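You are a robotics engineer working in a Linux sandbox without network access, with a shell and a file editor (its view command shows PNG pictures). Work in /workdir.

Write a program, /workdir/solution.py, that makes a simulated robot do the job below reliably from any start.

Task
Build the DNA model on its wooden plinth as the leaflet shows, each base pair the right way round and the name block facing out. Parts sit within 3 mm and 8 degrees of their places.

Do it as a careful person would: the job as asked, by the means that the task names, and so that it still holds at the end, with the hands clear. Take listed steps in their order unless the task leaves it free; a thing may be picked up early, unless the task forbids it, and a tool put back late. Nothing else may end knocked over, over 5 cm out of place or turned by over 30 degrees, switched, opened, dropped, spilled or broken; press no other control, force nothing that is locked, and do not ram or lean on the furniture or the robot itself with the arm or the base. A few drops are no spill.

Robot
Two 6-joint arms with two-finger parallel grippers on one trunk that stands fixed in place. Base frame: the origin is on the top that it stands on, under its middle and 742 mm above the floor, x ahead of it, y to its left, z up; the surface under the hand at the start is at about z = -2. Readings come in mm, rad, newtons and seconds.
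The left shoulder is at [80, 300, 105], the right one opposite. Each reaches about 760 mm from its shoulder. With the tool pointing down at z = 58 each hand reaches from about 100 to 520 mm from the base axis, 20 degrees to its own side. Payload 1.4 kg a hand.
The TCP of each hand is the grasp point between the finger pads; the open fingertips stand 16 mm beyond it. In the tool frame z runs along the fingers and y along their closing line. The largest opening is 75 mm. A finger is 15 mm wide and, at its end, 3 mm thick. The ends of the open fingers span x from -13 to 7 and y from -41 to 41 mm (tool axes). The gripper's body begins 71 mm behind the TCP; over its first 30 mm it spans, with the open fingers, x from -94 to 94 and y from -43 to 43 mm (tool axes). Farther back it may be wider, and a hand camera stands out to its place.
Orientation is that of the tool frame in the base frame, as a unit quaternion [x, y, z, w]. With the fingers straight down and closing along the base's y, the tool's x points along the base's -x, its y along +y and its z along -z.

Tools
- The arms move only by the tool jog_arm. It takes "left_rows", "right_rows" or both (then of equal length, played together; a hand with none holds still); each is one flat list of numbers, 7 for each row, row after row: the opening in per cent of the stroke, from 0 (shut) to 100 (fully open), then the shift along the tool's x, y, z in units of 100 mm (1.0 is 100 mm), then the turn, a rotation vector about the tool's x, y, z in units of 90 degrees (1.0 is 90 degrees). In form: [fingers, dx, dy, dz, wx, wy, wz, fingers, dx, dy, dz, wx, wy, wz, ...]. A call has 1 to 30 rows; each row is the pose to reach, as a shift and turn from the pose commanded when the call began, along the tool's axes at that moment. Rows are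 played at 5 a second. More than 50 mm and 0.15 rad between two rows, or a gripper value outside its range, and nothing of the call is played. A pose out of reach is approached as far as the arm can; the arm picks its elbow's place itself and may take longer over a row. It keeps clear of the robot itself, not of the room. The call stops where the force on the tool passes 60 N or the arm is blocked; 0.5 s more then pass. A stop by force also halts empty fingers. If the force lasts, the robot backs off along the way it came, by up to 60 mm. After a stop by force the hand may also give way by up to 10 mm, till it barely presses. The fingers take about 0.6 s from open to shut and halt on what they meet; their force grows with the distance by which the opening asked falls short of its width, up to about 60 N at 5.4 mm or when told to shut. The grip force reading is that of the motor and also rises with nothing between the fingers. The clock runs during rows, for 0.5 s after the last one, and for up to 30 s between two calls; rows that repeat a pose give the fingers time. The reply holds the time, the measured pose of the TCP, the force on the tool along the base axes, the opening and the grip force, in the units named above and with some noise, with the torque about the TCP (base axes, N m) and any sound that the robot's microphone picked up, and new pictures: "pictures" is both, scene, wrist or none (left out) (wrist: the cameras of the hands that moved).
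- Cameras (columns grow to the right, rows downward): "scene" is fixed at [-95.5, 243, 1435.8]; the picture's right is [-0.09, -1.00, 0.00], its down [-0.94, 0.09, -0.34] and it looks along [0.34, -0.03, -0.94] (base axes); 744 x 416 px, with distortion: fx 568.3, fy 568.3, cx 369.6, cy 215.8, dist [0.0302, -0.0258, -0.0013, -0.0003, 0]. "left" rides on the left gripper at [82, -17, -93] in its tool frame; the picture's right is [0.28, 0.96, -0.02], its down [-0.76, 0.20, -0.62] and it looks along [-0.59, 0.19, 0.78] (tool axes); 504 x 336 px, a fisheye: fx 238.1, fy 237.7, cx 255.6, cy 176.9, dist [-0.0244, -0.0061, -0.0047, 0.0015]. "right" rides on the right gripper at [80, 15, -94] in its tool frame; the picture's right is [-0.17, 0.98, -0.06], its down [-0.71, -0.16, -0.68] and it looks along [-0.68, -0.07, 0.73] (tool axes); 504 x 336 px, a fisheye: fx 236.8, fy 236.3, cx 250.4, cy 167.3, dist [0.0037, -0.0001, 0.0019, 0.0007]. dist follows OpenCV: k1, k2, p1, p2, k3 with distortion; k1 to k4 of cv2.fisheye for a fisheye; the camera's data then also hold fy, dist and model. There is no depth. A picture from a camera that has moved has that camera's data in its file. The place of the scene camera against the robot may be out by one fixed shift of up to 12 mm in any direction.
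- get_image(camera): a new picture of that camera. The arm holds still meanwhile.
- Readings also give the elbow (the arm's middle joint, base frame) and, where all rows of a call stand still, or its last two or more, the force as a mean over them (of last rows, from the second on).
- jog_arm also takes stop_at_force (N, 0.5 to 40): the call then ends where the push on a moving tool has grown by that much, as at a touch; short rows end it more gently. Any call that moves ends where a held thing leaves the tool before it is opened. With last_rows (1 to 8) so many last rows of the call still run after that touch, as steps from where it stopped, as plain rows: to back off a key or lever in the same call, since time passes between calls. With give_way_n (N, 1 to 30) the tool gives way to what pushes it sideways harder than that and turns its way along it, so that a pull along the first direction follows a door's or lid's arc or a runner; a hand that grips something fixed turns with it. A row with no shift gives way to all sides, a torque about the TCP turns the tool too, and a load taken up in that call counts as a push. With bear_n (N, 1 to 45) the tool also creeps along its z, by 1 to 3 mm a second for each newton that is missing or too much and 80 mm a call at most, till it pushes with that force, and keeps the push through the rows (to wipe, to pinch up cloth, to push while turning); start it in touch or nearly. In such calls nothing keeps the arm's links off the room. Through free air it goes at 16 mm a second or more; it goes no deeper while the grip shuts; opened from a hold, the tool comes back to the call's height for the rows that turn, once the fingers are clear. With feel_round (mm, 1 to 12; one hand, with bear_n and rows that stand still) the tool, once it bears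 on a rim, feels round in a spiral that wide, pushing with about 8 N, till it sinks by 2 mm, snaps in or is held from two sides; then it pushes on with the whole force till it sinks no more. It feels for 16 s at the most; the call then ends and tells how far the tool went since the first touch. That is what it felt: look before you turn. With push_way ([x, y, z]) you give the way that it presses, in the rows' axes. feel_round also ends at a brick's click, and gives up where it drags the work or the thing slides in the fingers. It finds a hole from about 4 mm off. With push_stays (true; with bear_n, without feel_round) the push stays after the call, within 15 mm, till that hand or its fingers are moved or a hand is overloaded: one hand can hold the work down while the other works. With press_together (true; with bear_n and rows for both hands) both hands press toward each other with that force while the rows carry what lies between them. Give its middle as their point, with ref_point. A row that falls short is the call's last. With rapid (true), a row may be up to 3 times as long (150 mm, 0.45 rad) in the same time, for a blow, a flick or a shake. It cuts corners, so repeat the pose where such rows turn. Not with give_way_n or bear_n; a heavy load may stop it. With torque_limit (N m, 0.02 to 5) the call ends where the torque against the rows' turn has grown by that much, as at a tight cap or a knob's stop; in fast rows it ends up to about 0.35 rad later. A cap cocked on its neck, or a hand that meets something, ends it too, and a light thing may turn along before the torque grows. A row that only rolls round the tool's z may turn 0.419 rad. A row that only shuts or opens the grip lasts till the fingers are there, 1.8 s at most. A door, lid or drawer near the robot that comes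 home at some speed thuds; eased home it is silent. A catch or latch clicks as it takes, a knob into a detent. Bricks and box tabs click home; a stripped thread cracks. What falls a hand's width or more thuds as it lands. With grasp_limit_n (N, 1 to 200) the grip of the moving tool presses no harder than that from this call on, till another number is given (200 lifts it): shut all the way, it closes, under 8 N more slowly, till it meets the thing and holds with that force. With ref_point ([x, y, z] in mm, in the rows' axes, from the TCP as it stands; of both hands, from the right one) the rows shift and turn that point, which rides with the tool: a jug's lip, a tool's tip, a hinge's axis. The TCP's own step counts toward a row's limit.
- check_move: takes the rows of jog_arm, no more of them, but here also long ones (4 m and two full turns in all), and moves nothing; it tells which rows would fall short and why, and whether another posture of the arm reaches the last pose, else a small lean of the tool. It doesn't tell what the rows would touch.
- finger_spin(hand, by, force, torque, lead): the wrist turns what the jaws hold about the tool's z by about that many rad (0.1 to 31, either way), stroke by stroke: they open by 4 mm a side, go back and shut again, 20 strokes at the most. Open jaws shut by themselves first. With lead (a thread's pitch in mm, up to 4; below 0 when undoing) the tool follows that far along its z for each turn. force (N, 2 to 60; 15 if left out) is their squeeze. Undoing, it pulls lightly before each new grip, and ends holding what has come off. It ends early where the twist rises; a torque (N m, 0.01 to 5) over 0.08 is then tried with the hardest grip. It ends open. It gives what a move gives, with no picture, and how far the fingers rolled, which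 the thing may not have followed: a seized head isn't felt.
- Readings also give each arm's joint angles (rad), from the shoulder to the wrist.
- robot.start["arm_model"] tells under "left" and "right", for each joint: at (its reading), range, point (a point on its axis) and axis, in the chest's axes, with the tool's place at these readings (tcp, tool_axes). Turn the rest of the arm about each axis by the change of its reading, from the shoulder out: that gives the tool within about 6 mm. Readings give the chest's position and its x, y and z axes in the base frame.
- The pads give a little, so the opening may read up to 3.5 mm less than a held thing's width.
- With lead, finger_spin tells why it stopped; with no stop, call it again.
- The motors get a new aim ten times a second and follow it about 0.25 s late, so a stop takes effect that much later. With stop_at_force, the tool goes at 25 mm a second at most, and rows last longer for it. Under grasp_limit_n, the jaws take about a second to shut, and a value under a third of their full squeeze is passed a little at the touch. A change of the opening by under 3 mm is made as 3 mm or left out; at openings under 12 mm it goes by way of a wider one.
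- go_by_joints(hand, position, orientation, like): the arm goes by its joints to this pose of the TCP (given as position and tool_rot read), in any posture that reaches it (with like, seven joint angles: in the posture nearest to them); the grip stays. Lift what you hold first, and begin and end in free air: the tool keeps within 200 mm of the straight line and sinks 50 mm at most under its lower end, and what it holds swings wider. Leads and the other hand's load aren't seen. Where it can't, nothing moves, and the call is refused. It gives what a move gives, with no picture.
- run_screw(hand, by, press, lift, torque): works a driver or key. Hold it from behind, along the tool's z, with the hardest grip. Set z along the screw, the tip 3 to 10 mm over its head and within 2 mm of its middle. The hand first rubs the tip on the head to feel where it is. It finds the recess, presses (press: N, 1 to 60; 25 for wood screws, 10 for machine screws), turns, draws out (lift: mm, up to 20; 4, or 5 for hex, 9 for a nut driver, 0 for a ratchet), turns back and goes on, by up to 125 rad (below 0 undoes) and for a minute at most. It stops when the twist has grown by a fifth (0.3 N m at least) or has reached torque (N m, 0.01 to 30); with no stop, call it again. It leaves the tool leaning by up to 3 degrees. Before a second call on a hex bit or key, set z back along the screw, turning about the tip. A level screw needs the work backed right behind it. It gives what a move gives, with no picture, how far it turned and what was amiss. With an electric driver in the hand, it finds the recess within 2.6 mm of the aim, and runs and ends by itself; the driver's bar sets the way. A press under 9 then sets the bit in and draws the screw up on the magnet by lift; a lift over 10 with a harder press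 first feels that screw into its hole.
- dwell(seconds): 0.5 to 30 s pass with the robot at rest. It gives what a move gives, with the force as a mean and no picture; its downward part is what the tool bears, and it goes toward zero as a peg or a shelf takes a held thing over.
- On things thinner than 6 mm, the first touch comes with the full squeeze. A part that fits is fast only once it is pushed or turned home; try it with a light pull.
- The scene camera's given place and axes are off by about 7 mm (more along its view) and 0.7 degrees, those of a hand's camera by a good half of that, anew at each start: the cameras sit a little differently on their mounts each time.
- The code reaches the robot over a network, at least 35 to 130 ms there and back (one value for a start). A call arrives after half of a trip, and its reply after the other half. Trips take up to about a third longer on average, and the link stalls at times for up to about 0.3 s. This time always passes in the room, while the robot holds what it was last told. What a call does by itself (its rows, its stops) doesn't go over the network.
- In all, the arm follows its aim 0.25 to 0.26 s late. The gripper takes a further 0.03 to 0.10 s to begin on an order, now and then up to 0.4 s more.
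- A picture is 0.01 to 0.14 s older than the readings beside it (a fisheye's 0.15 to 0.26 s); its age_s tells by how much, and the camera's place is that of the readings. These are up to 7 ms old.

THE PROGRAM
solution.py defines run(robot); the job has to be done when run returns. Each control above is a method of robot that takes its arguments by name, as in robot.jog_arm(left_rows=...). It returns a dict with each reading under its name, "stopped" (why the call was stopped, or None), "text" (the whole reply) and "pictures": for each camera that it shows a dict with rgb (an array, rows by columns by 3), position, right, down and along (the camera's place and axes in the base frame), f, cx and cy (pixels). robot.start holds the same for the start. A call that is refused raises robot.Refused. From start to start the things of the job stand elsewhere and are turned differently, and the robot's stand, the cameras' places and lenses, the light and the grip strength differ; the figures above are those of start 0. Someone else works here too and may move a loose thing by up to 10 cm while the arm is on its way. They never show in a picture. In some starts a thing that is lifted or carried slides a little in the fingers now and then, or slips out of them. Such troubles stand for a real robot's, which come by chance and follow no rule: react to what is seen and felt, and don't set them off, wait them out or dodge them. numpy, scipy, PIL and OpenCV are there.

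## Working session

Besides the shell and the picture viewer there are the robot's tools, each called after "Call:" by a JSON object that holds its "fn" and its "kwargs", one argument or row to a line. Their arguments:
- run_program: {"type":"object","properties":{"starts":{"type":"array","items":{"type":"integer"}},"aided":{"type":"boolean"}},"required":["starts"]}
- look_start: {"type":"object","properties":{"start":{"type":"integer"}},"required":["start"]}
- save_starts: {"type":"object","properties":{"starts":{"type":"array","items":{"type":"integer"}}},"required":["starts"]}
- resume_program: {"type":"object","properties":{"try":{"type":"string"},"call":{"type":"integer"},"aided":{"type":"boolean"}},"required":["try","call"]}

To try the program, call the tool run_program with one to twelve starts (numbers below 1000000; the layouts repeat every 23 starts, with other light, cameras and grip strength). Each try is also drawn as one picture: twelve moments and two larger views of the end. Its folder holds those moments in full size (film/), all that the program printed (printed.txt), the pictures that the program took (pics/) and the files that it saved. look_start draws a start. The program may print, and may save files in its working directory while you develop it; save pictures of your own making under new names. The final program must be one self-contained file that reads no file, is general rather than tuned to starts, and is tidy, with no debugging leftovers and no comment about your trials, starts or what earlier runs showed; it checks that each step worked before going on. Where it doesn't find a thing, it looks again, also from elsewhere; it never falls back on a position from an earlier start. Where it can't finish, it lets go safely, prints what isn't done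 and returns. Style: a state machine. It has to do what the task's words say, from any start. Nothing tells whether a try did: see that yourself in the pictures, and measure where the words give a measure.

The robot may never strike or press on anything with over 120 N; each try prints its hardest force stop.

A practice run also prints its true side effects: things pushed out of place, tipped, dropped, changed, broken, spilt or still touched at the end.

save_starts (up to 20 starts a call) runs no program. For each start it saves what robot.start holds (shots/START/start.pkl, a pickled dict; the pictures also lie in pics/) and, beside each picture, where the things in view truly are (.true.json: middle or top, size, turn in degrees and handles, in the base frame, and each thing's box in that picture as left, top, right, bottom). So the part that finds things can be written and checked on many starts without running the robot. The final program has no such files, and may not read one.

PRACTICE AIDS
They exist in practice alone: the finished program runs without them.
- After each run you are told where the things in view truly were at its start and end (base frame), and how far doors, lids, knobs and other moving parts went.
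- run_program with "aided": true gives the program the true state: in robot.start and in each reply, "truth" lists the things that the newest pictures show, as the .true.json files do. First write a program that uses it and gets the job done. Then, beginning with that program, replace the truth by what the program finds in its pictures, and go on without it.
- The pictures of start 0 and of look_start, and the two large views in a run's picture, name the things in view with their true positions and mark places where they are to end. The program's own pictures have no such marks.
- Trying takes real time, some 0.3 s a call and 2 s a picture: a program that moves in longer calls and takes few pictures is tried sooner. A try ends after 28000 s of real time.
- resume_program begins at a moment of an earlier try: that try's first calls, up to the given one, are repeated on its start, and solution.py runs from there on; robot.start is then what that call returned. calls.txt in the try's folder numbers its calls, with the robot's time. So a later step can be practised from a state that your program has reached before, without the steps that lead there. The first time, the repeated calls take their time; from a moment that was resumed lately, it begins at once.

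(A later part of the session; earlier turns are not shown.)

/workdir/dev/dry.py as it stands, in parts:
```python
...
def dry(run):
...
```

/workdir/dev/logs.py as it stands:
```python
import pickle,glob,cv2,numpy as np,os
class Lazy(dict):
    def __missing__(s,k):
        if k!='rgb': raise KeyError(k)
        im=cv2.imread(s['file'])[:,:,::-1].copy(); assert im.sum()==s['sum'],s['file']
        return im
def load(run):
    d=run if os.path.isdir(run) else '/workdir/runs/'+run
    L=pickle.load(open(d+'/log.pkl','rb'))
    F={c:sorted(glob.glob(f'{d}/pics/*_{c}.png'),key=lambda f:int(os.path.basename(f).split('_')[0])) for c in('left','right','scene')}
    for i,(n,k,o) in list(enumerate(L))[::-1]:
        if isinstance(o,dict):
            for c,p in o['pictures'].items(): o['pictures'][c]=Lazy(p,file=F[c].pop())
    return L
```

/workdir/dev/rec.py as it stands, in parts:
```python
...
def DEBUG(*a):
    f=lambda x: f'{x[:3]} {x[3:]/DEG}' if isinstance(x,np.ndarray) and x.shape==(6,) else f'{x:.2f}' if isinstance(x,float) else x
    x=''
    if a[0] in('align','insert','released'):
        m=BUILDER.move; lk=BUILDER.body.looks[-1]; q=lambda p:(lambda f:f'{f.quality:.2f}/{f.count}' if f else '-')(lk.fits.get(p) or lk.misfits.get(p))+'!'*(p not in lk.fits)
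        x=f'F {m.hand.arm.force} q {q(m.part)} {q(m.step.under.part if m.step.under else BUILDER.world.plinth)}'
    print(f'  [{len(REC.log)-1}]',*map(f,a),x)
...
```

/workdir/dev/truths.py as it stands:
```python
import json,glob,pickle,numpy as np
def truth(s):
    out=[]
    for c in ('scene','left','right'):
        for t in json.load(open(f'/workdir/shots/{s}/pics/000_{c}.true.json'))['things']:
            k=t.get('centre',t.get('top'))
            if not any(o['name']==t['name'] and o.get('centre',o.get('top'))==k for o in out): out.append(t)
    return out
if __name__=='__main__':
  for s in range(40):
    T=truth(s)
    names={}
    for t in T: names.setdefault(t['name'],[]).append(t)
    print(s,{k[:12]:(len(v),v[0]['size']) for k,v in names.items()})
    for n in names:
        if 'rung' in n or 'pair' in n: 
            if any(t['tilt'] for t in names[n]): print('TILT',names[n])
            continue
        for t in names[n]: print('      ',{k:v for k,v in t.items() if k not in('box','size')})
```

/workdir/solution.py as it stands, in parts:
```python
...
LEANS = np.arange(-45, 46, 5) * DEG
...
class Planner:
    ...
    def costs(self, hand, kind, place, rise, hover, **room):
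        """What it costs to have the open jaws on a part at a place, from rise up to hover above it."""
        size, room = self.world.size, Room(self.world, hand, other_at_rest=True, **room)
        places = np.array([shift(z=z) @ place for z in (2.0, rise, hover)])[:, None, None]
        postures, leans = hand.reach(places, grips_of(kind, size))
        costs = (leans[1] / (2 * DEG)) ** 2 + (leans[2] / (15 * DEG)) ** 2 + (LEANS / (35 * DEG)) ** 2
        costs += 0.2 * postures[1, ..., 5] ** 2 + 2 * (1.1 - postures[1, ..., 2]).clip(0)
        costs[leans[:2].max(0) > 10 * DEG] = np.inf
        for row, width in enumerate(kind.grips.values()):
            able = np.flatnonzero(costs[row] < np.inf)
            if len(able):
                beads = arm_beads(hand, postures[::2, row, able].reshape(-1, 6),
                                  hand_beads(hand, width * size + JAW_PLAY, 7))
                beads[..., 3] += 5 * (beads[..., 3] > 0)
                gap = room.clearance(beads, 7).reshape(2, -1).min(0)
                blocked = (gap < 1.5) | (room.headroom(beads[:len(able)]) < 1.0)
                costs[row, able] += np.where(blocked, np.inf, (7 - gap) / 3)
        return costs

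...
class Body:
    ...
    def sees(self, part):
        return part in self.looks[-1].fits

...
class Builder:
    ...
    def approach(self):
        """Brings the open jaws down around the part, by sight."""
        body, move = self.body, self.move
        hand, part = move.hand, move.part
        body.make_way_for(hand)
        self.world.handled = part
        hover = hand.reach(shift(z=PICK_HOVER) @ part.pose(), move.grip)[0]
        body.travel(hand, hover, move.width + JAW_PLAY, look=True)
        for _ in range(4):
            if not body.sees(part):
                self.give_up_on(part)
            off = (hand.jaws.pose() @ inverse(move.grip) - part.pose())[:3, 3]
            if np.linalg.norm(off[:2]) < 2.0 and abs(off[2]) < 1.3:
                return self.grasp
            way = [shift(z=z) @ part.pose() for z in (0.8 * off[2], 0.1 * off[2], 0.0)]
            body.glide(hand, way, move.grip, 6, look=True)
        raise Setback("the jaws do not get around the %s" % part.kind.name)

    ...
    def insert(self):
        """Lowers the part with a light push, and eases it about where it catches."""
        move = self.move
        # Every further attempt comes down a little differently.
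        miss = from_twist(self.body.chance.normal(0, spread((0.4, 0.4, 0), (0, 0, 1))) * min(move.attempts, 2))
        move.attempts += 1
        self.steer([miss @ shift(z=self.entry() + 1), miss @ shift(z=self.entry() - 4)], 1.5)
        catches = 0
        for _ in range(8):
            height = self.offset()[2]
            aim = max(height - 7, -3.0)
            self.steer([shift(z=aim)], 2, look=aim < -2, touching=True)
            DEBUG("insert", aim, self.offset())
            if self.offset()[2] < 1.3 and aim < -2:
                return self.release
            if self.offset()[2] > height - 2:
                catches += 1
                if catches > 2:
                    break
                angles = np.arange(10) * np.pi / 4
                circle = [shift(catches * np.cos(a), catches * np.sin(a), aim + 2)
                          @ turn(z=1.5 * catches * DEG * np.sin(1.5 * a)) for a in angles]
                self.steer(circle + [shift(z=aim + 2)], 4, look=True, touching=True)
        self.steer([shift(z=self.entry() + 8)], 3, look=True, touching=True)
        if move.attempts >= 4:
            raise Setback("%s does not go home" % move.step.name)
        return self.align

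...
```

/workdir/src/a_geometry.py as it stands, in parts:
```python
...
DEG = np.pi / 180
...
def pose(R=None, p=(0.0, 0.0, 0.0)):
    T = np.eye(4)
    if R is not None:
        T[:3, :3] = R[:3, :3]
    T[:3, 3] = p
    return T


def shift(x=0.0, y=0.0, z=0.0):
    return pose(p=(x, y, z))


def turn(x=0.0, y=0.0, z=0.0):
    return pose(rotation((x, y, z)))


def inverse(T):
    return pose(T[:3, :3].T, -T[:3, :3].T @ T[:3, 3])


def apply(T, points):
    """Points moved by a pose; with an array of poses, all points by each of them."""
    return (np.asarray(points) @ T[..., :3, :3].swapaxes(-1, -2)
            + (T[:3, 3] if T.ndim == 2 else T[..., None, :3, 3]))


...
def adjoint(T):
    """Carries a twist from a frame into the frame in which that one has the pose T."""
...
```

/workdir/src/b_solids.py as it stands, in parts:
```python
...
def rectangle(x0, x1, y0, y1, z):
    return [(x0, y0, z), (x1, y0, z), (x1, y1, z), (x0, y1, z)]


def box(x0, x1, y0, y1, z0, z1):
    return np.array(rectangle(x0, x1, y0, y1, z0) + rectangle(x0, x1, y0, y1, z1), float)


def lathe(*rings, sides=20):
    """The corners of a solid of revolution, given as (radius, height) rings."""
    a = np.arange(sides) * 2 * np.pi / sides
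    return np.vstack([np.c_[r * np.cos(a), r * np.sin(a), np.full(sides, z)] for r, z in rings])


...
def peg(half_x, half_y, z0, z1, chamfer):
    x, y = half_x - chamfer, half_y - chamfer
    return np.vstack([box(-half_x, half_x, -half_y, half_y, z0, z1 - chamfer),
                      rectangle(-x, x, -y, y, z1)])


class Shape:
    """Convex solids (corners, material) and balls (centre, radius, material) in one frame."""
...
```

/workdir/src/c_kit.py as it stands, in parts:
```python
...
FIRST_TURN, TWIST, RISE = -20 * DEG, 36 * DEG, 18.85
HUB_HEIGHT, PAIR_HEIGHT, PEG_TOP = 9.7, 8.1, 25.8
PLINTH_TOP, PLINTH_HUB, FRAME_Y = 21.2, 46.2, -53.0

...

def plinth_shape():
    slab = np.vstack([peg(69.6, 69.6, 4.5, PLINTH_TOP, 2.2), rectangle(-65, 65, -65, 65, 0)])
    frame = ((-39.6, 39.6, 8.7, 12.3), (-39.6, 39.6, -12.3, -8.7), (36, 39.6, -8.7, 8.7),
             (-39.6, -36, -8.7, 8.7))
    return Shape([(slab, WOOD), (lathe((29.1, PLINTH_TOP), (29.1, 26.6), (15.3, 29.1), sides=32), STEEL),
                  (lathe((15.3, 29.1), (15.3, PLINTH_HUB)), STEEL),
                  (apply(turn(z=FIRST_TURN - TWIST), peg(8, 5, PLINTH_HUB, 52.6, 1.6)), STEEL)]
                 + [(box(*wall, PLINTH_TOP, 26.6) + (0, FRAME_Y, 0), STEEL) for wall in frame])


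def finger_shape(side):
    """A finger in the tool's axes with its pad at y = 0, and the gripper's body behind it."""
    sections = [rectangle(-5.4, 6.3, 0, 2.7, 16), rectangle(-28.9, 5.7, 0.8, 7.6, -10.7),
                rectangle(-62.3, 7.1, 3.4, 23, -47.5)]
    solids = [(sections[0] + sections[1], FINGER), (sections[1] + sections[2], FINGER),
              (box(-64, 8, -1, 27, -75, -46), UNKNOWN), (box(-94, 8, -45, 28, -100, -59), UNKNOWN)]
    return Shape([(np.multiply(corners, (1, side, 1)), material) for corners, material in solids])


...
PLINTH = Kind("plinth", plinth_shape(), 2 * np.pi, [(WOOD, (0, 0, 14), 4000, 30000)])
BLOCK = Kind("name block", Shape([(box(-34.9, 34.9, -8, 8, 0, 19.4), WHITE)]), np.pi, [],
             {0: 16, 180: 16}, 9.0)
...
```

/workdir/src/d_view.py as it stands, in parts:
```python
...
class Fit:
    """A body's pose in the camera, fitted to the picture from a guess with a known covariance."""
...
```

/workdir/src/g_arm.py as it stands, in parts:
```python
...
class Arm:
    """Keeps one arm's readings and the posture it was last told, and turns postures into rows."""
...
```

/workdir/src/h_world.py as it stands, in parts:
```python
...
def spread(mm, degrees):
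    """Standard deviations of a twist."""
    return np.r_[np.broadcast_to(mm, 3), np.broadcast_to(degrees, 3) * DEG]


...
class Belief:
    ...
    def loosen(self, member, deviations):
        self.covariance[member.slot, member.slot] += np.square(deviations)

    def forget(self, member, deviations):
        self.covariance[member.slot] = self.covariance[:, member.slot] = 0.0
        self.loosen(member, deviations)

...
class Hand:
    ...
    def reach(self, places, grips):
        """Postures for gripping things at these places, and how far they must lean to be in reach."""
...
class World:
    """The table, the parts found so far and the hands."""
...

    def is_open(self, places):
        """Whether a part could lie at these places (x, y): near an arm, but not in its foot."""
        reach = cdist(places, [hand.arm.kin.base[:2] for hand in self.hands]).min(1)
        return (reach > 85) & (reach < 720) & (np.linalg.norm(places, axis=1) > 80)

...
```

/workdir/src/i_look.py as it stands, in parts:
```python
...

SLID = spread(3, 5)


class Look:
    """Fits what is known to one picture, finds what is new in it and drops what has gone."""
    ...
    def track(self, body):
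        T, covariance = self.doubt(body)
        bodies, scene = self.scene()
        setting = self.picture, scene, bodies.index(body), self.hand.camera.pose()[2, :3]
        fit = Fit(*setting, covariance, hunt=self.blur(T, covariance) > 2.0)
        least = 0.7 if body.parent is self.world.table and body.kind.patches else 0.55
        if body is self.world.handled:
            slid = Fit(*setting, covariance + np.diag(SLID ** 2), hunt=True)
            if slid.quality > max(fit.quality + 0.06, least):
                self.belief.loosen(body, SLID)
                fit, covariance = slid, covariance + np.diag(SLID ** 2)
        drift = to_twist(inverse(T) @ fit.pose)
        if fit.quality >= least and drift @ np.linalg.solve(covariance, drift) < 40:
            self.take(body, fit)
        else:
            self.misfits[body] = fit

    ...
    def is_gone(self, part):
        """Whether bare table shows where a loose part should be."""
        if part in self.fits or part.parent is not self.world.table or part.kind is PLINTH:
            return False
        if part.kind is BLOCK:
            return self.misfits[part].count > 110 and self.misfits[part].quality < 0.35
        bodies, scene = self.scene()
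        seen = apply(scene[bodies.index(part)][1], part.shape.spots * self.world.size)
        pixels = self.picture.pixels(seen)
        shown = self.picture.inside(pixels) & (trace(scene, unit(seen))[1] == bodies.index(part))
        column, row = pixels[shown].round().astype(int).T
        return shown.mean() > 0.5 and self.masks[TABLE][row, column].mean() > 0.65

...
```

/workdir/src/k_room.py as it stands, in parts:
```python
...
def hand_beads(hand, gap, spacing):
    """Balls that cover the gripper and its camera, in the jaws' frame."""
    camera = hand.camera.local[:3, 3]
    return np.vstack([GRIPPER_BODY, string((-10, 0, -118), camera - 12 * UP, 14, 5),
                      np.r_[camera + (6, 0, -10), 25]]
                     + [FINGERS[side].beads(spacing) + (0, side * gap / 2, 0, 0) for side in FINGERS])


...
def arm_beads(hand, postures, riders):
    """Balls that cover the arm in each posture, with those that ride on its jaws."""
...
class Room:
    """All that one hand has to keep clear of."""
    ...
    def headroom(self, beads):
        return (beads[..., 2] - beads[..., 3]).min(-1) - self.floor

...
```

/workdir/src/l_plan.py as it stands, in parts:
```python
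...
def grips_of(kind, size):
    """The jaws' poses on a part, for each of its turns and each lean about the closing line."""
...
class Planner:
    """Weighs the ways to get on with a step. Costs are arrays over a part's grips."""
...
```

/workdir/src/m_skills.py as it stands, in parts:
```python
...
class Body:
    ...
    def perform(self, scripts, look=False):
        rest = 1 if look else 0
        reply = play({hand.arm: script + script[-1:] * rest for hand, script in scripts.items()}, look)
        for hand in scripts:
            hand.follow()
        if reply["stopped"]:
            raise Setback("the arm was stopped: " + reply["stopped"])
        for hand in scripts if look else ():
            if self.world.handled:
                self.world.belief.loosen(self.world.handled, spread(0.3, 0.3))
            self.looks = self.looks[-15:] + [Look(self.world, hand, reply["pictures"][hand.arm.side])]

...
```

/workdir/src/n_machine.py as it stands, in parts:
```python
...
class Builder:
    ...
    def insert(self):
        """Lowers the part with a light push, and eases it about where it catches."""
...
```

```bash
cd /workdir && cat > /tmp/t.py <<'E'
exec(open('/workdir/dev/lib.py').read())
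class R: start=pickle.load(open('/workdir/shots/3/start.pkl','rb'))
W=World([Arm(R,s) for s in('left','right')],R.start)
T=shift(619,-547,-4)@turn(z=108*DEG); h=W.hands[1]
P,L=h.reach(T,grips_of(BLOCK,1)); print(L/DEG)
room=Room(W,h,other_at_rest=True)
for r in (0,1): print(room.headroom(arm_beads(h,P[r],hand_beads(h,29,7))).round())
print(h.reach(shift(z=34)@T,grips_of(BLOCK,1))[1]/DEG)
E
python /tmp/t.py; cat view/dry_007_start3.txt | head -20
```

```text
[[inf inf inf inf inf inf inf inf inf inf inf inf inf inf inf inf inf inf inf]
 [ 0.  3.  6. 10. 12. 16. 18. 22. inf inf inf inf inf inf inf inf inf inf inf]]
[-20. -16. -13.  -8.  -4.   1.   3.   4.   5.   4.   6.   4.   3.   8.   9.   9.   9.   9.   9.]
[  9.   8.   7.   6.   6.   4.   4.   2.   2.  -3.  -6.  -9. -12. -15. -18. -20. -22. -23. -23.]
[[inf inf inf inf inf inf inf inf inf inf inf inf inf inf inf inf inf inf inf]
 [ 2.  5.  8. 12. 14. 18. 22. 24. inf inf inf inf inf inf inf inf inf inf inf]]
  [5] block guess [ 615. -547.] 0.13 
  [5] block guess [ 595.5 -544. ] -0.00 
  [5] block guess [ 540.  -173.5] 0.00 
  [5] block guess [645. 392.] -0.03 
  [5] block guess [ 27.  201.5] -0.01 
  [5] block guess [571.5 -85. ] -0.01 
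  [6] direct cost inf ideal 0.72 
  [6] direct cost inf ideal 0.72 
Setback: no hand can bring name block to its place
  [6] SEARCH [] 
  [8] direct cost inf ideal 0.72 
  [8] direct cost inf ideal 0.72 
Setback: no hand can bring name block to its place
Not done: name block, rung 1, base pair 1, rung 2, base pair 2, rung 3, base pair 3, rung 4, base pair 4, rung 5, base pair 5, rung 6, base pair 6, rung 7, base pair 7, rung 8, base pair 8, rung 9, base pair 9, cap.
```

```bash
cd /workdir && cat > dev/ed.py <<'E'
def sub(p,a,b,n=1):
    p='/workdir/src/'+p if '/' not in p else p
    import glob
    p=glob.glob(p+'*')[0]; s=open(p).read()
    assert s.count(a)>=1,(p,a)
    assert n==0 or s.count(a)==n,(p,a,s.count(a))
    open(p,'w').write(s.replace(a,b))
def between(p,a,b,new):
    import glob
    p=glob.glob('/workdir/src/'+p+'*')[0]; s=open(p).read()
    assert s.count(a)==1,(p,a,s.count(a))
    i=s.index(a); j=s.index(b,i+1) if b else len(s)
    open(p,'w').write(s[:i]+new+s[j:])
E
PYTHONPATH=dev python - <<'E'
from ed import *
sub('c_','PLINTH_TOP, PLINTH_HUB, FRAME_Y = 21.2, 46.2, -53.0','PLINTH_TOP, PLINTH_HUB, FRAME_Y = 20.8, 46.1, -53.0')
between('c_','def plinth_shape','def finger_shape','''def plinth_shape():
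    slab = np.vstack([peg(69.6, 69.6, 4.5, PLINTH_TOP, 1.5), rectangle(-65, 65, -65, 65, 0)])
    disc = lathe((29.8, PLINTH_TOP), (29.8, 23.3), (28.05, 28.9), sides=32)
    frame = ((-39.8, 39.8, 8.55, 12.4), (-39.8, 39.8, -12.4, -8.55), (35.9, 39.8, -8.55, 8.55),
             (-39.8, -35.9, -8.55, 8.55))
    return Shape([(slab, WOOD), (disc, STEEL), (lathe((15.05, 28.9), (15.05, PLINTH_HUB)), GREY),
                  (apply(turn(z=FIRST_TURN - TWIST), peg(8, 5.1, PLINTH_HUB, 52.7, 1.6)), GREY)]
                 + [(box(*wall, PLINTH_TOP, 26.3) + (0, FRAME_Y, 0), STEEL) for wall in frame])


''')
sub('c_','box(-34.9, 34.9, -8, 8, 0, 19.4)','box(-35, 35, -8, 8, 0, 18.9)')
sub('h_','''    def forget(self, member''','''    def widen(self, member, covariance):
        self.covariance[np.ix_(member.slot, member.slot)] += covariance

    def forget(self, member''')
sub('h_','''    def is_open(self, places)''','''    def leeway(self, part, mm, degrees):
        """The covariance of a slide of this size, in the ways that the part is free to go."""
        shifts, turns = np.ones(3), np.ones(3)
        if part.parent is self.table:
            shifts[2] = turns[:2] = 0.02
        elif part.parent is not self.plinth:
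            shifts[1] = turns[::2] = 0.2
        axes = adjoint(inverse(pose(part.local)))
        return axes * spread(mm * shifts, degrees * turns) ** 2 @ axes.T

    def is_open(self, places)''')
sub('i_','SLID = spread(3, 5)\n\n\n','\n')
between('i_','        least = 0.7 if','        drift =','''        least = 0.45 if body.shape is BLOCK.shape else 0.58
        if body is self.world.handled:
            leeway = self.world.leeway(body, 3, 5)
            slid = Fit(*setting, covariance + leeway, hunt=True)
            if slid.quality > max(fit.quality + 0.08, least):
                self.belief.widen(body, leeway)
                fit, covariance = slid, covariance + leeway
''')
sub('i_','.quality < 0.35','.quality < 0.3')
sub('m_','self.world.belief.loosen(self.world.handled, spread(0.3, 0.3))','self.world.belief.widen(self.world.handled, self.world.leeway(self.world.handled, 0.3, 0.3))')
E
cat > /tmp/t.py <<'E'
import sys; sys.argv=sys.argv[:1]
exec(open('/workdir/dev/dry.py').read())
old=Planner.relay
def relay(s,part,picks,seats):
    for h in picks: print(h.arm.side,picks[h].round(1),seats[h].round(1),sep='\n')
    print(s.world.leaflet,[(p.kind.name,p.pose()[:2,3].round()) for p in s.world.parts if np.linalg.norm((p.pose()-part.pose())[:2,3])<200])
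    return old(s,part,picks,seats)
Planner.relay=relay
dry('007_start3')
E
python /tmp/t.py; sed -n 7,22p view/dry_007_start3.txt
```

```text
007_start3 t 21 moves 21 pics 130 rows 1718 worst 14.72 [] The model is built.
  [6] direct cost 14.72 ideal 0.76 
[6] t=0 MOVE right name block [ 615. -547.   -7.] -> name block w 15.4 lean -30
  [12] align [ 0.   -0.    8.79] [-0. -0. -0.] F [0.7 0.2 0.9] q - -
  [14] insert -3.00 [-0.    0.01 -3.  ] [0.   0.   0.01] F [0.7 0.2 0.9] q - -
  [16] released [-0.  0. -0.] [0. 0. 0.] F [0.7 0.2 0.9] q - -
  [16] direct cost 0.80 ideal 0.07 
[16] t=0 MOVE right rung [ 483. -215.   -7.] -> rung 1 w 15.4 lean -5
  [22] align [ 0.   -0.   10.18] [-0. -0. -0.] F [0.7 0.2 0.9] q - -
  [24] insert -3.00 [-0.  0. -3.] [0. 0. 0.] F [0.7 0.2 0.9] q - -
  [26] released [0. 0. 0.] [-0.  0.  0.] F [0.7 0.2 0.9] q - -
  [26] direct cost 2.13 ideal 0.97 
[26] t=0 MOVE right A-T pair [ 331. -441.   -7.] -> base pair 1 w 20.8 lean 0
  [32] align [ 0.   -0.   18.98] [-0. -0. -0.] F [0.7 0.2 0.9] q - -
  [34] insert 4.48 [-0.    0.01  4.48] [0.   0.   0.02] F [0.7 0.2 0.9] q - -
  [35] insert -2.52 [-0.    0.02 -2.52] [0.   0.   0.02] F [0.7 0.2 0.9] q - -
  [37] released [-0.  0.  0.] [ 0. -0.  0.] F [0.7 0.2 0.9] q - -
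```

```bash
cd /workdir && PYTHONPATH=dev python - <<'E'
from ed import *
sub('l_','''        costs = (leans[1] / (2 * DEG)) ** 2 + (leans[2] / (15 * DEG)) ** 2 + (LEANS / (35 * DEG)) ** 2
''','''        costs = (leans[1] / (2 * DEG)) ** 2 + (leans[2] / (15 * DEG)) ** 2
        costs += (LEANS / DEG / (20 if kind is BLOCK else 35)) ** 2
''')
sub('l_','> 10 * DEG] = np.inf','> 14.5 * DEG] = np.inf')
sub('n_','''        for _ in range(4):
            if not body.sees(part):''','''        for tolerance in (0.0, 1.3, 1.3, 2.0):
            if not body.sees(part):''')
sub('n_','if np.linalg.norm(off[:2]) < 2.0 and abs(off[2]) < 1.3:','''DEBUG("approach", off, body.looks[-1].fits[part].quality)
            if np.linalg.norm(off[:2]) < 1.8 * tolerance and abs(off[2]) < tolerance:''')
sub('n_','shift(catches * np.cos(a), catches * np.sin(a), aim + 2)','shift(1.8 * catches * np.cos(a), 1.8 * catches * np.sin(a), aim + 2)')
E
cat > dev/mk.sh <<'E'
cd /workdir; cat src/*.py dev/rec.py > solution.py; python -c "import ast;ast.parse(open('solution.py').read())"; cp solution.py /tmp/last_solution.py
E
cat > dev/keep.sh <<'E'
cd /workdir; n=$(ls runs | tail -1 | cut -d_ -f1); for d in runs/${n}_*; do cp -n solution.py $d/; done; echo $n
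E
sh dev/mk.sh
```

```text
(no output)
```

Call:
{"fn": "run_program", "kwargs": {
  "starts": [3,4,6,10],
  "aided": true
}}

```text
start 3: the program ran to its end; ended at 834 s after 341 calls; force stops 0; side effects: dna knob is still touched; picture: runs/012_start3/film.png
truly, at the start (base frame, mm): model plinth middle [358.0, -193.0, 17.0], turned -90.0 degrees; name block middle [619.0, -547.0, 1.0], turned 108.0 degrees; backbone rung middle [156.0, -76.0, 4.0], turned 74.0 degrees; green and red base pair middle [238.0, -350.0, -4.0], turned -165.0 degrees; backbone rung middle [424.0, 299.0, 4.0], turned -150.0 degrees; green and red base pair middle [449.0, -500.0, -4.0], turned -166.0 degrees; backbone rung middle [217.0, 68.0, 4.0], turned 180.0 degrees; yellow and blue base pair middle [295.0, -580.0, -4.0], turned -153.0 degrees; backbone rung middle [158.0, 192.0, 4.0], turned 62.0 degrees; yellow and blue base pair middle [460.0, -342.0, -4.0], turned 34.0 degrees; backbone rung middle [485.0, -216.0, 4.0], turned -70.0 degrees; yellow and blue base pair middle [472.0, -427.0, -4.0], turned -159.0 degrees; backbone rung middle [435.0, -44.0, 4.0], turned 67.0 degrees; green and red base pair middle [253.0, -401.0, -4.0], turned -3.0 degrees; backbone rung middle [563.0, 111.0, 4.0], turned 7.0 degrees; green and red base pair middle [373.0, -381.0, -4.0], turned -7.0 degrees
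truly, at the end (base frame, mm): model plinth middle [358.0, -193.0, 17.0], turned -90.0 degrees; name block middle [307.0, -193.0, 21.0], turned -90.0 degrees; backbone rung middle [358.0, -193.0, 84.0], turned -39.0 degrees; green and red base pair middle [358.0, -193.0, 49.0], turned -112.0 degrees; backbone rung middle [346.0, -9.0, 4.0], turned 7.0 degrees; green and red base pair middle [333.0, -45.0, -4.0], turned 175.0 degrees; backbone rung middle [358.0, -193.0, 102.0], turned 176.0 degrees; yellow and blue base pair middle [346.0, -9.0, 5.0], turned 7.0 degrees; backbone rung middle [359.0, -193.0, 120.0], turned 31.0 degrees; yellow and blue base pair middle [359.0, -193.0, 85.0], turned -39.0 degrees; backbone rung middle [358.0, -193.0, 48.0], turned -111.0 degrees; yellow and blue base pair middle [359.0, -193.0, 122.0], turned -149.0 degrees; backbone rung middle [358.0, -193.0, 66.0], turned 104.0 degrees; green and red base pair middle [297.0, -84.0, 7.0], turned -8.0 degrees; backbone rung middle [296.0, -86.0, 7.0], turned 171.0 degrees; green and red base pair middle [359.0, -193.0, 67.0], turned 103.0 degrees
24 moves 14 setbacks; Not done: cap.

start 4: the program ran to its end; ended at 1059 s after 433 calls; force stops 0; side effects: dna knob is still touched; picture: runs/012_start4/film.png
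truly, at the start (base frame, mm): model plinth middle [335.0, -136.0, 17.0], turned 91.0 degrees; name block middle [468.0, -459.0, 1.0], turned 0.0 degrees; backbone rung middle [247.0, 38.0, 4.0], turned 24.0 degrees; green and red base pair middle [459.0, -209.0, -4.0], turned -23.0 degrees; backbone rung middle [486.0, -117.0, 4.0], turned 101.0 degrees; green and red base pair middle [434.0, -333.0, -4.0], turned -160.0 degrees; backbone rung middle [325.0, 207.0, 4.0], turned 19.0 degrees; yellow and blue base pair middle [318.0, -460.0, -4.0], turned -180.0 degrees; backbone rung middle [258.0, 312.0, 4.0], turned -100.0 degrees; yellow and blue base pair middle [272.0, -294.0, -4.0], turned 5.0 degrees; backbone rung middle [139.0, 90.0, 4.0], turned 175.0 degrees; yellow and blue base pair middle [394.0, -293.0, -4.0], turned 12.0 degrees; backbone rung middle [551.0, 102.0, 4.0], turned -175.0 degrees; green and red base pair middle [226.0, -251.0, -4.0], turned -180.0 degrees; backbone rung middle [520.0, 191.0, 4.0], turned -177.0 degrees; green and red base pair middle [320.0, -400.0, -4.0], turned 173.0 degrees
truly, at the end (base frame, mm): model plinth middle [335.0, -136.0, 17.0], turned 91.0 degrees; name block middle [385.0, -136.0, 21.0], turned -89.0 degrees; backbone rung middle [335.0, -136.0, 48.0], turned 70.0 degrees; green and red base pair middle [335.0, -136.0, 49.0], turned 70.0 degrees; backbone rung middle [335.0, -136.0, 66.0], turned 106.0 degrees; green and red base pair middle [491.0, -53.0, 13.0], turned -21.0 degrees; backbone rung middle [492.0, -105.0, 27.0], turned -121.0 degrees; yellow and blue base pair middle [443.0, -122.0, 10.0], turned 99.0 degrees; backbone rung middle [553.0, -70.0, 16.0], turned -106.0 degrees;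 yellow and blue base pair middle [494.0, -100.0, 17.0], turned -121.0 degrees; backbone rung middle [412.0, -111.0, 13.0], turned 99.0 degrees; backbone rung middle [490.0, -54.0, 15.0], turned 160.0 degrees; green and red base pair middle [335.0, -137.0, 67.0], turned -74.0 degrees; backbone rung middle [534.0, -55.0, 7.0], turned 70.0 degrees; green and red base pair middle [536.0, -55.0, 7.0], turned -113.0 degrees; backbone rung middle [482.0, -62.0, 28.0], turned 18.0 degrees
31 moves 11 setbacks; Not done: cap.

start 6: the program ran to its end; ended at 1390 s after 571 calls; force stops 0; side effects: dna knob is still touched; picture: runs/012_start6/film.png
truly, at the start (base frame, mm): model plinth middle [294.0, 204.0, 24.0], turned -96.0 degrees; name block middle [433.0, -141.0, 7.0], turned -2.0 degrees; backbone rung middle [260.0, 353.0, 10.0], turned -4.0 degrees; green and red base pair middle [383.0, -96.0, 1.0], turned 175.0 degrees; backbone rung middle [410.0, 398.0, 10.0], turned -74.0 degrees; green and red base pair middle [479.0, 79.0, 1.0], turned 5.0 degrees; backbone rung middle [217.0, 424.0, 10.0], turned -1.0 degrees; yellow and blue base pair middle [422.0, -38.0, 1.0], turned 1.0 degrees; backbone rung middle [357.0, 521.0, 10.0], turned -160.0 degrees; yellow and blue base pair middle [214.0, -97.0, 1.0], turned -2.0 degrees; backbone rung middle [424.0, 206.0, 10.0], turned -72.0 degrees; yellow and blue base pair middle [199.0, -45.0, 1.0], turned -2.0 degrees; backbone rung middle [532.0, 369.0, 10.0], turned 176.0 degrees; green and red base pair middle [281.0, 73.0, 1.0], turned -4.0 degrees; backbone rung middle [249.0, 668.0, 10.0], turned -48.0 degrees; green and red base pair middle [408.0, 29.0, 1.0], turned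 9.0 degrees
truly, at the end (base frame, mm): model plinth middle [294.0, 204.0, 24.0], turned -96.0 degrees; name block middle [239.0, 209.0, 28.0], turned -96.0 degrees; backbone rung middle [294.0, 204.0, 76.0], turned -83.0 degrees; green and red base pair middle [294.0, 204.0, 172.0], turned 88.0 degrees; backbone rung middle [294.0, 204.0, 113.0], turned 166.0 degrees; green and red base pair middle [294.0, 204.0, 191.0], turned 123.0 degrees; backbone rung middle [294.0, 204.0, 94.0], turned -49.0 degrees; yellow and blue base pair middle [294.0, 204.0, 134.0], turned -160.0 degrees; backbone rung middle [294.0, 204.0, 132.0], turned -160.0 degrees; yellow and blue base pair middle [294.0, 204.0, 115.0], turned -14.0 degrees; backbone rung middle [294.0, 204.0, 57.0], turned -117.0 degrees; yellow and blue base pair middle [294.0, 204.0, 96.0], turned -48.0 degrees; backbone rung middle [294.0, 204.0, 170.0], turned 89.0 degrees; green and red base pair middle [294.0, 205.0, 58.0], turned -117.0 degrees; backbone rung middle [294.0, 204.0, 151.0], turned -126.0 degrees; green and red base pair middle [294.0, 204.0, 153.0], turned -126.0 degrees
34 moves 12 setbacks; Not done: cap.

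start 10: the program ran to its end; ended at 1840 s after 791 calls; force stops 0; side effects: dna knob is still touched; picture: runs/012_start10/film.png
truly, at the start (base frame, mm): model plinth middle [372.0, -162.0, 20.0], turned -73.0 degrees; name block middle [535.0, -498.0, 3.0], turned -57.0 degrees; backbone rung middle [168.0, -82.0, 6.0], turned -174.0 degrees; green and red base pair middle [217.0, -393.0, -2.0], turned 13.0 degrees; backbone rung middle [343.0, 10.0, 6.0], turned 2.0 degrees; green and red base pair middle [448.0, -266.0, -2.0], turned -175.0 degrees; backbone rung middle [406.0, 317.0, 6.0], turned 15.0 degrees; yellow and blue base pair middle [214.0, -284.0, -2.0], turned 26.0 degrees; backbone rung middle [143.0, 118.0, 6.0], turned 96.0 degrees; yellow and blue base pair middle [487.0, -396.0, -2.0], turned 15.0 degrees; backbone rung middle [518.0, -134.0, 6.0], turned -107.0 degrees; yellow and blue base pair middle [320.0, -331.0, -2.0], turned -153.0 degrees; backbone rung middle [341.0, 146.0, 6.0], turned -160.0 degrees; green and red base pair middle [425.0, -326.0, -2.0], turned -180.0 degrees; backbone rung middle [556.0, 31.0, 6.0], turned 9.0 degrees; green and red base pair middle [245.0, -457.0, -2.0], turned -159.0 degrees
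truly, at the end (base frame, mm): model plinth middle [372.0, -162.0, 20.0], turned -73.0 degrees; name block middle [321.0, -177.0, 24.0], turned -73.0 degrees; backbone rung middle [372.0, -161.0, 71.0], turned 123.0 degrees; green and red base pair middle [374.0, -161.0, 165.0], turned 123.0 degrees; backbone rung middle [372.0, -162.0, 52.0], turned -93.0 degrees; green and red base pair middle [372.0, -161.0, 54.0], turned -92.0 degrees; backbone rung middle [374.0, -161.0, 201.0], turned 16.0 degrees; yellow and blue base pair middle [373.0, -162.0, 91.0], turned -20.0 degrees; backbone rung middle [372.0, -161.0, 89.0], turned -20.0 degrees; yellow and blue base pair middle [374.0, -161.0, 203.0], turned 16.0 degrees; backbone rung middle [373.0, -161.0, 108.0], turned -164.0 degrees; yellow and blue base pair middle [373.0, -161.0, 128.0], turned -128.0 degrees; backbone rung middle [373.0, -161.0, 127.0], turned -128.0 degrees; green and red base pair middle [372.0, -161.0, 72.0], turned 123.0 degrees; backbone rung middle [374.0, -161.0, 164.0], turned -56.0 degrees; green and red base pair middle [374.0, -161.0, 184.0], turned 160.0 degrees
34 moves 13 setbacks; Not done: cap.
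```

```bash
cd /workdir && sh dev/keep.sh; for s in 3 4; do echo == $s; grep -v "approach\|align\|insert\|direct cost\|block guess" runs/012_start$s/trace.txt | cut -c1-110 | awk '!/released/' | head -75; done
```

```text
012
== 3
  [8] lettering 1.00 0.012382686 
[8] t=25 MOVE right name block [ 616. -545.   -7.] -> name block w 15.4 lean -25
Setback: the jaws do not get around the name block
  [15] LOSE A-T pair [ 446. -498.   -7.] 4 
  [15] ADD A-T pair [ 457. -494.   -7.] 0.05 
Setback: no hand can bring name block to its place
  [15] SEARCH [] 
  [16] LOSE A-T pair [ 456. -494.   -7.] 1 
  [16] ADD A-T pair [ 446. -498.   -7.] 0.03 
[16] t=46 MOVE right name block [ 613. -546.   -7.] -> name block w 15.4 lean -25
  [18] LOSE A-T pair [ 446. -498.   -7.] 1 
  [18] ADD A-T pair [ 455. -492.   -7.] 0.07 
Setback: name block does not sit right
[32] t=82 MOVE right name block [ 305. -196.   16.] -> name block w 15.4 lean 0
[42] t=101 MOVE right rung [ 483. -213.   -7.] -> rung 1 w 15.4 lean -5
  [47] LOSE A-T pair [ 455. -492.   -8.] 1 
  [47] ADD A-T pair [ 446. -498.   -8.] 0.04 
[53] t=125 MOVE right A-T pair [ 236. -347.   -8.] -> base pair 1 w 20.9 lean 0
[65] t=149 MOVE right rung [434. -41.  -8.] -> rung 2 w 15.5 lean -10
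[75] t=173 MOVE right A-T pair [ 371. -379.   -8.] -> base pair 2 w 20.9 lean 0
[87] t=200 MOVE right rung [154. -73.  -8.] -> rung 3 w 9.7 lean 0
[98] t=225 MOVE right G-C pair [ 458. -340.   -8.] -> base pair 3 w 20.9 lean 0
[110] t=251 MOVE right rung [215.  72.  -8.] -> rung 4 w 9.7 lean 0
[120] t=275 MOVE right G-C pair [ 226. -496.   -8.] -> base pair 4 w 20.9 lean 0
[132] t=301 MOVE right rung [157. 196.  -8.] -> rung 5 w 9.7 lean -20
[144] t=329 MOVE right G-C pair [ 470. -425.   -8.] -> base pair 5 w 20.9 lean -5
[156] t=355 MOVE right rung [ 294. -702.   -8.] -> rung 6 w 15.5 lean -15
[166] t=382 MOVE right A-T pair [ 331. -440.   -8.] -> base pair 6 w 20.9 lean -5
[180] t=414 MOVE left rung [563. 114.  -8.] -> rung 7 w 9.7 lean -45
[191] t=443 MOVE right A-T pair [ 250. -399.   -8.] -> base pair 7 w 20.9 lean 0
[205] t=477 MOVE left rung [499. 183.  -8.] -> rung 8 w 9.7 lean -45
[217] t=508 MOVE right A-T pair [ 447. -498.   -8.] -> base pair 8 w 20.9 lean -10
  [232] relay cost 2.43 direct 10.61 ideal 0.21 
[232] t=543 MOVE left rung [423. 302.  -8.] -> [240.  20.] w 9.7 lean 0
[241] t=566 MOVE right rung [240.  20.  -8.] -> rung 9 w 9.7 lean -15
[252] t=598 MOVE right G-C pair [ 292. -579.   -8.] -> base pair 9 w 20.8 lean -15
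[264] t=630 MOVE right cap [ 456. -716.   -8.] -> cap w 28.2 lean -30
Setback: cap does not go home
Setback: the cap does not sit in the fingers as it did
Setback: the cap does not sit in the fingers as it did
Setback: the cap does not sit in the fingers as it did
Setback: the cap does not sit in the fingers as it did
Setback: the cap does not sit in the fingers as it did
Setback: the cap does not sit in the fingers as it did
Setback: the cap does not sit in the fingers as it did
Setback: the cap does not sit in the fingers as it did
  [327] LOSE cap [325. -25.  -8.] 48 
Setback: the cap is not where it was
  [329] SEARCH ['cap'] 
  [330] SEARCH ['cap'] 
  [331] SEARCH ['cap'] 
  [332] SEARCH ['cap'] 
  [334] ADD cap [228.  28.  -8.] 0.01 
[334] t=808 MOVE right cap [228.  28.  -8.] -> cap w 28.2 lean -15
Setback: the seat for cap does not show
Not done: cap.
== 4
  [8] lettering 1.00 0.20060235 
[8] t=25 MOVE right name block [ 468. -459.   -7.] -> name block w 15.2 lean -5
[21] t=53 MOVE right rung [247.  40.  -7.] -> rung 1 w 9.5 lean 0
[33] t=81 MOVE right A-T pair [ 459. -208.   -7.] -> base pair 1 w 20.5 lean -5
[46] t=110 MOVE right rung [ 486. -116.   -8.] -> rung 2 w 15.2 lean -15
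[58] t=135 MOVE right A-T pair [ 226. -249.   -8.] -> base pair 2 w 20.5 lean 0
[71] t=163 MOVE right rung [139.  92.  -8.] -> rung 3 w 15.2 lean -5
[84] t=192 MOVE right G-C pair [ 394. -292.   -8.] -> base pair 3 w 20.5 lean 0
[99] t=224 MOVE right rung [ 213. -477.   -8.] -> rung 4 w 15.2 lean 0
[111] t=254 MOVE right G-C pair [ 318. -458.   -8.] -> base pair 4 w 20.5 lean -5
[123] t=282 MOVE left rung [326. 209.  -8.] -> rung 5 w 15.2 lean -30
[135] t=312 MOVE right G-C pair [ 272. -292.   -8.] -> base pair 5 w 20.5 lean -5
[149] t=345 MOVE left rung [458. 336.  -8.] -> rung 6 w 15.2 lean -35
  [163] relay cost 3.07 direct inf ideal 0.91 
[163] t=378 MOVE right A-T pair [ 306. -335.   -8.] -> [ 380. -480.] w 20.5 lean 0
[172] t=402 MOVE right A-T pair [ 381. -481.   -8.] -> base pair 6 w 20.5 lean 0
[188] t=438 MOVE left rung [552. 103.  -8.] -> rung 7 w 9.5 lean -35
[202] t=473 MOVE right A-T pair [ 433. -332.   -8.] -> base pair 7 w 20.5 lean -15
[216] t=509 MOVE left rung [521. 192.  -8.] -> rung 8 w 9.5 lean -35
[227] t=538 MOVE right A-T pair [ 320. -399.   -8.] -> base pair 8 w 20.5 lean 20
[242] t=574 MOVE left rung [259. 314.  -8.] -> rung 9 w 9.5 lean 35
  [257] relay cost 4.31 direct inf ideal 1.32 
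[257] t=616 MOVE right G-C pair [ 174. -334.   -7.] -> [ 400. -400.] w 20.5 lean 25
[267] t=644 MOVE right G-C pair [ 402. -400.   -7.] -> base pair 9 w 20.5 lean -15
[283] t=682 MOVE right cap [ 463. -418.   -7.] -> cap w 27.7 lean -15
Setback: cap does not go home
REFUSED jog_arm row 7 steps farther than a row can; nothing moved
Setback: row 7 steps farther than a row can; nothing moved
  TEXT 335 heard: thud
[338] t=820 MOVE right cap [ 424. -280.   -7.] -> cap w 27.7 lean -15
Setback: the seat for cap does not show
[351] t=855 MOVE right cap [269.   3.  -7.] -> cap w 27.7 lean -15
Setback: the seat for cap does not show
[365] t=892 MOVE right cap [248.   3.  -7.] -> cap w 27.7 lean -15
Setback: the jaws do not get around the cap
[372] t=908 MOVE right cap [248.   2.  -7.] -> cap w 27.7 lean -15
Setback: the jaws do not get around the cap
[379] t=922 MOVE right cap [248.   3.  -7.] -> cap w 27.7 lean -15
Setback: the seat for cap does not show
[393] t=957 MOVE right cap [245. -21.  -7.] -> cap w 27.7 lean -15
Setback: the seat for cap does not show
[407] t=994 MOVE right cap [228.  23.  -7.] -> cap w 27.7 lean -15
STOPPED 414 stopped in row 6 (right hand): the held thing left the tool; the commanded pose is now the measure
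  TEXT 414 stopped in row 6 (right hand): the held thing left the tool; the commanded pose is now the measured
Setback: the arm was stopped: stopped in row 6 (right hand): the held thing left the tool; the commanded pose 
  [414] LOSE cap [236.  -4. 121.] 157 
  [416] ADD cap [249.  25.  -7.] 0.01 
[416] t=1012 MOVE right cap [249.  25.  -7.] -> cap w 27.7 lean -15
Setback: the seat for cap does not show
[427] t=1040 MOVE right cap [241. -19.  -7.] -> cap w 27.7 lean -15
Setback: the seat for cap does not show
Not done: cap.
```

View /workdir/runs/012_start3/film.png

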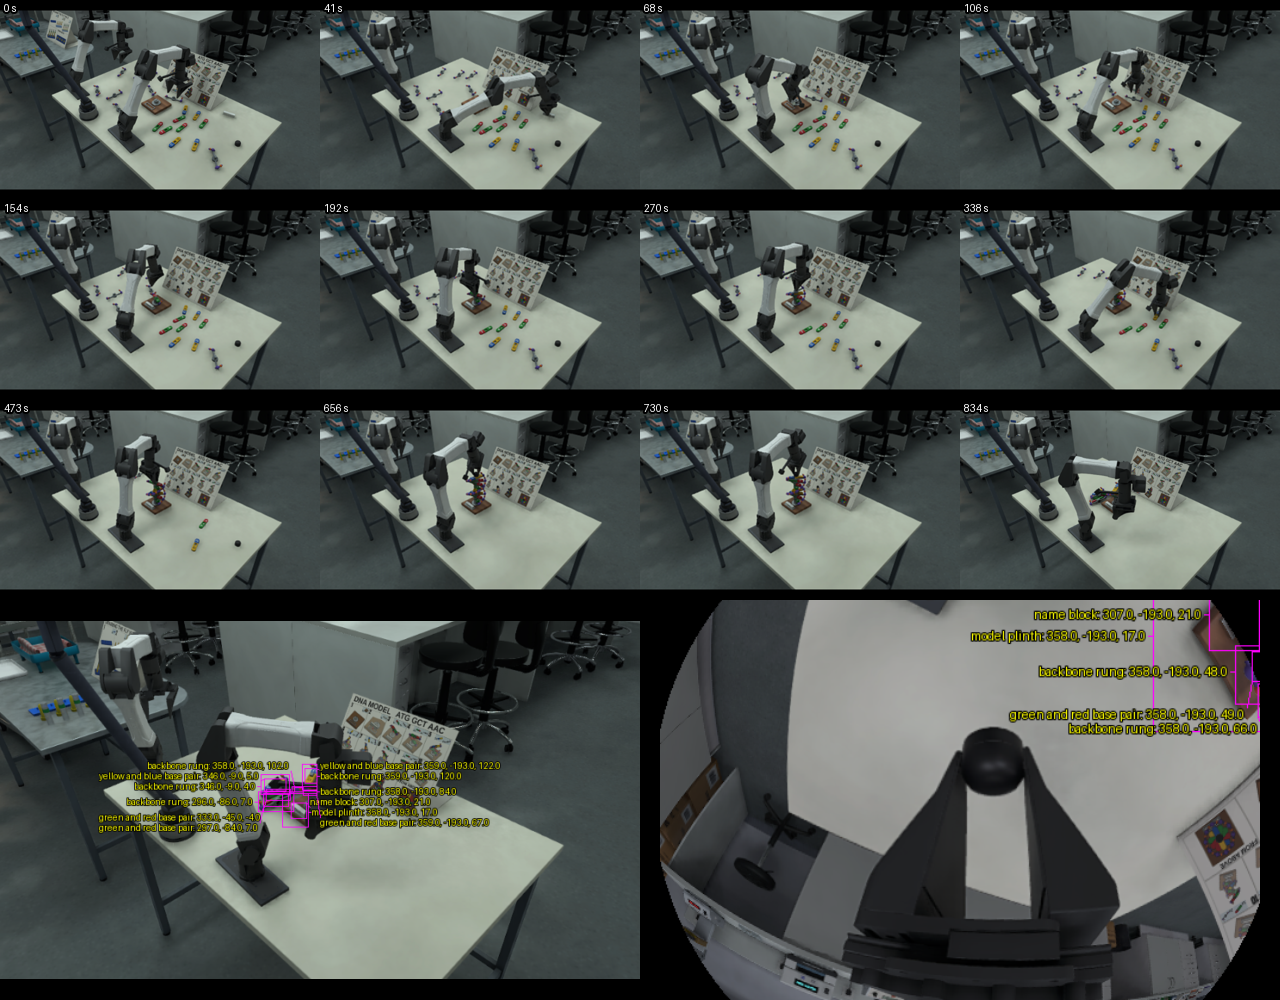

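```bash
cd /workdir && ls -l --time-style=full-iso runs/012_*/log.pkl | cut -c30-; awk '/MOVE right cap/{f=1} f' runs/012_start10/trace.txt | head -32 | cut -c1-130; awk '/MOVE right cap/{f=1} f' runs/012_start3/trace.txt | head -12 | cut -c1-130; grep "MOVE.*cap" runs/012_start6/trace.txt | head -2; grep -h "Setback\|TEXT" runs/012_start{6,10}/trace.txt | cut -c1-80| sort | uniq -c
```

```text
553 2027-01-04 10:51:45.123350827 +0000 runs/012_start10/log.pkl
605 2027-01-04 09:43:26.355177948 +0000 runs/012_start3/log.pkl
874 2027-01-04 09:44:46.219181316 +0000 runs/012_start4/log.pkl
932 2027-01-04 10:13:47.887254777 +0000 runs/012_start6/log.pkl
[314] t=725 MOVE right cap [ 247. -611.   -7.] -> cap w 29.2 lean -20
  [315] approach [-0.43  3.14 33.9 ] 1.00 
  [316] approach [-1.02 -2.31  2.24] 1.00 
  [317] approach [ 1.95  0.64 -1.98] 1.00 
  [318] approach [-0.97  0.88 -1.26] 0.96 
  [322] align [ 0.92 -1.04  9.85] [ 0.46  0.23 -0.03] F [ 0.5 -0.3  0. ] q 0.80/45 0.84/100
  [323] align [-2.32  0.91 10.06] [ 0.51  0.64 -0.01] F [1.  0.7 1.4] q 0.83/46 0.88/101
  [324] align [-0.06  0.89  7.49] [ 0.53  0.64 -0.02] F [ 1.8 -0.2  1.5] q 0.82/44 0.84/105
  [326] insert 0.09 [-0.73  1.38  7.19] [0.33 0.99 0.01] F [1.4 1.4 4.7] q 0.82/44 0.84/105
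  [328] insert 0.08 [-0.29  0.8   6.88] [0.42 1.2  0.03] F [0.2 0.5 3.2] q 0.77/44 0.85/100
  [330] insert -0.14 [-0.2   0.8   6.73] [ 0.07  1.2  -0.01] F [1.4 0.1 3.5] q 0.79/43 0.89/97
  [332] align [ 1.33 -0.66 11.27] [0.3  1.74 0.03] F [0.4 0.3 0.2] q 0.80/46 0.85/102
  [333] align [ 0.72 -0.35  9.39] [0.54 1.61 0.02] F [ 0.4 -0.8  0.6] q 0.80/45 0.87/102
  [335] insert 0.12 [-2.17  1.24  7.16] [0.84 2.14 0.02] F [-0.3 -0.1  5.5] q 0.80/45 0.87/102
  [337] insert 0.44 [-2.    0.93  7.13] [0.73 1.97 0.  ] F [-0.7  0.4  2. ] q 0.67/45 0.85/106
  [339] insert 0.45 [-2.43  0.6   7.22] [1.04 2.16 0.02] F [-0.4  0.   3.6] q 0.73/44 0.86/105
  [341] align [ 0.5  -0.14 13.68] [0.64 1.79 0.02] F [-3.3 -1.7 -3.1] q 0.77/47 0.88/111
  [343] insert -0.13 [-3.37  0.76  7.05] [ 0.8   1.56 -0.02] F [0.  0.9 4.3] q 0.77/47 0.88/111
  [345] insert 0.17 [-2.12  1.69  7.04] [1.04 1.99 0.02] F [1.  0.1 3.8] q 0.67/48 0.82/102
  [347] insert 0.17 [0.79 0.77 7.01] [ 0.84  1.76 -0.03] F [-1.  -0.7  2. ] q 0.69/45 0.85/102
  [349] align [-0.65 -0.26 10.82] [0.56 2.14 0.01] F [ 0.1 -0.4  0.4] q 0.81/47 0.87/105
  [351] insert 0.13 [-0.64 -0.67  7.37] [0.5  1.59 0.01] F [1.5 1.1 6.2] q 0.81/47 0.87/105
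  [353] insert 0.35 [-0.83 -0.88  6.96] [ 0.49  1.54 -0.02] F [-0.7 -0.6  0.9] q 0.64/47 0.85/100
  [355] insert 0.29 [-1.06  0.35  6.9 ] [ 0.38  1.46 -0.02] F [ 0.4 -0.3  3.1] q 0.69/45 0.84/101
Setback: cap does not go home
  [361] direct cost 1.71 ideal 0.72 
[361] t=839 MOVE right cap [301. -41.  -7.] -> cap w 29.2 lean -20
  [362] approach [-0.45  1.95 32.55] 1.00 
  [363] approach [-0.25  0.68  2.09] 1.00 
  [364] approach [-0.08 -0.35 -0.68] 1.00 
  [368] align [ 1.16 -0.35  9.69] [ 0.28  0.61 -0.02] F [-0.9  0.1 -0.4] q 0.73/48 0.86/87
  [369] align [-1.45  1.42  9.2 ] [ 0.08  0.66 -0.03] F [1.  0.8 0.2] q 0.79/48 0.85/85
[264] t=630 MOVE right cap [ 456. -716.   -8.] -> cap w 28.2 lean -30
  [265] approach [ 2.03 -0.4  37.42] 1.00 
  [266] approach [ 0.2   0.56 -2.58] 1.00 
  [267] approach [-0.41 -0.84 -3.06] 1.00 
  [268] approach [-0.08 -0.2  -0.68] 1.00 
  [272] align [-0.2  -0.67 10.48] [-0.27 -0.55 -0.01] F [1.1 0.  0.5] q 0.84/45 0.84/91
  [274] insert -2.19 [-1.53  1.21  4.78] [0.66 2.2  0.01] F [ 0.4 -0.2  2.4] q 0.72/47 0.44/88!
  [276] insert -2.19 [0.04 0.58 4.76] [ 0.77  3.09 -0.02] F [ 0.1 -1.1  1.8] q 0.56/45! 0.74/83
  [278] insert -3.00 [-1.73 -0.12  3.86] [0.58 2.28 0.02] F [-0.1 -0.6  2.8] q 0.62/47 0.18/80!
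  [280] align [-0.84  0.37 11.27] [ 0.01 -0.04 -0.01] F [-1.8  0.1 -2.6] q 0.90/51 0.07/88!
  [282] insert -0.03 [-0.51 -0.16  6.13] [0.01 1.07 0.01] F [0.  0.2 3. ] q 0.90/51 0.07/88!
  [284] insert -0.84 [-2.09  0.49  5.83] [ 0.1   1.21 -0.02] F [ 0.4 -0.2  2.4] q 0.96/50 0.28/90!
[282] t=697 MOVE left cap [ 471. -102.   -3.] -> cap w 29.7 lean -40
[292] t=725 MOVE left cap [300.  59.  -3.] -> cap w 29.7 lean -15
     15 Setback: cap does not go home
      1 Setback: the jaws do not get around the cap
      1 Setback: the jaws do not get around the name block
      2 Setback: the jaws do not get around the rung
      6 Setback: the seat for cap does not show
```

```bash
cd /workdir; cat > /tmp/t.py <<'E'
import sys; sys.path.insert(0,'/workdir/dev')
from logs import load
import cv2,numpy as np
ims=[]
for r,cs in (('012_start10',(315,318,322,362)),('012_start3',(265,268,272)),('012_start6',(283,285,293)),('012_start4',(284,286))):
    L=load(r)
    for c in cs:
        while not L[c][2]['pictures']: c+=1
        im=list(L[c][2]['pictures'].values())[0]['rgb'][::-1,::-1,::-1]
        x=252 if '6' not in r else 245
        im=im[110:230,x-50:x+60].astype(float)/255
        ims.append(cv2.resize(((im*2.2).clip(0,1)**.8*255).astype(np.uint8),None,fx=3,fy=3,interpolation=cv2.INTER_CUBIC))
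cv2.imwrite('/workdir/view/a.png',np.vstack([np.hstack(ims[i:i+4]) for i in (0,4,8)]))
E
python /tmp/t.py
```

```text
(no output)
```

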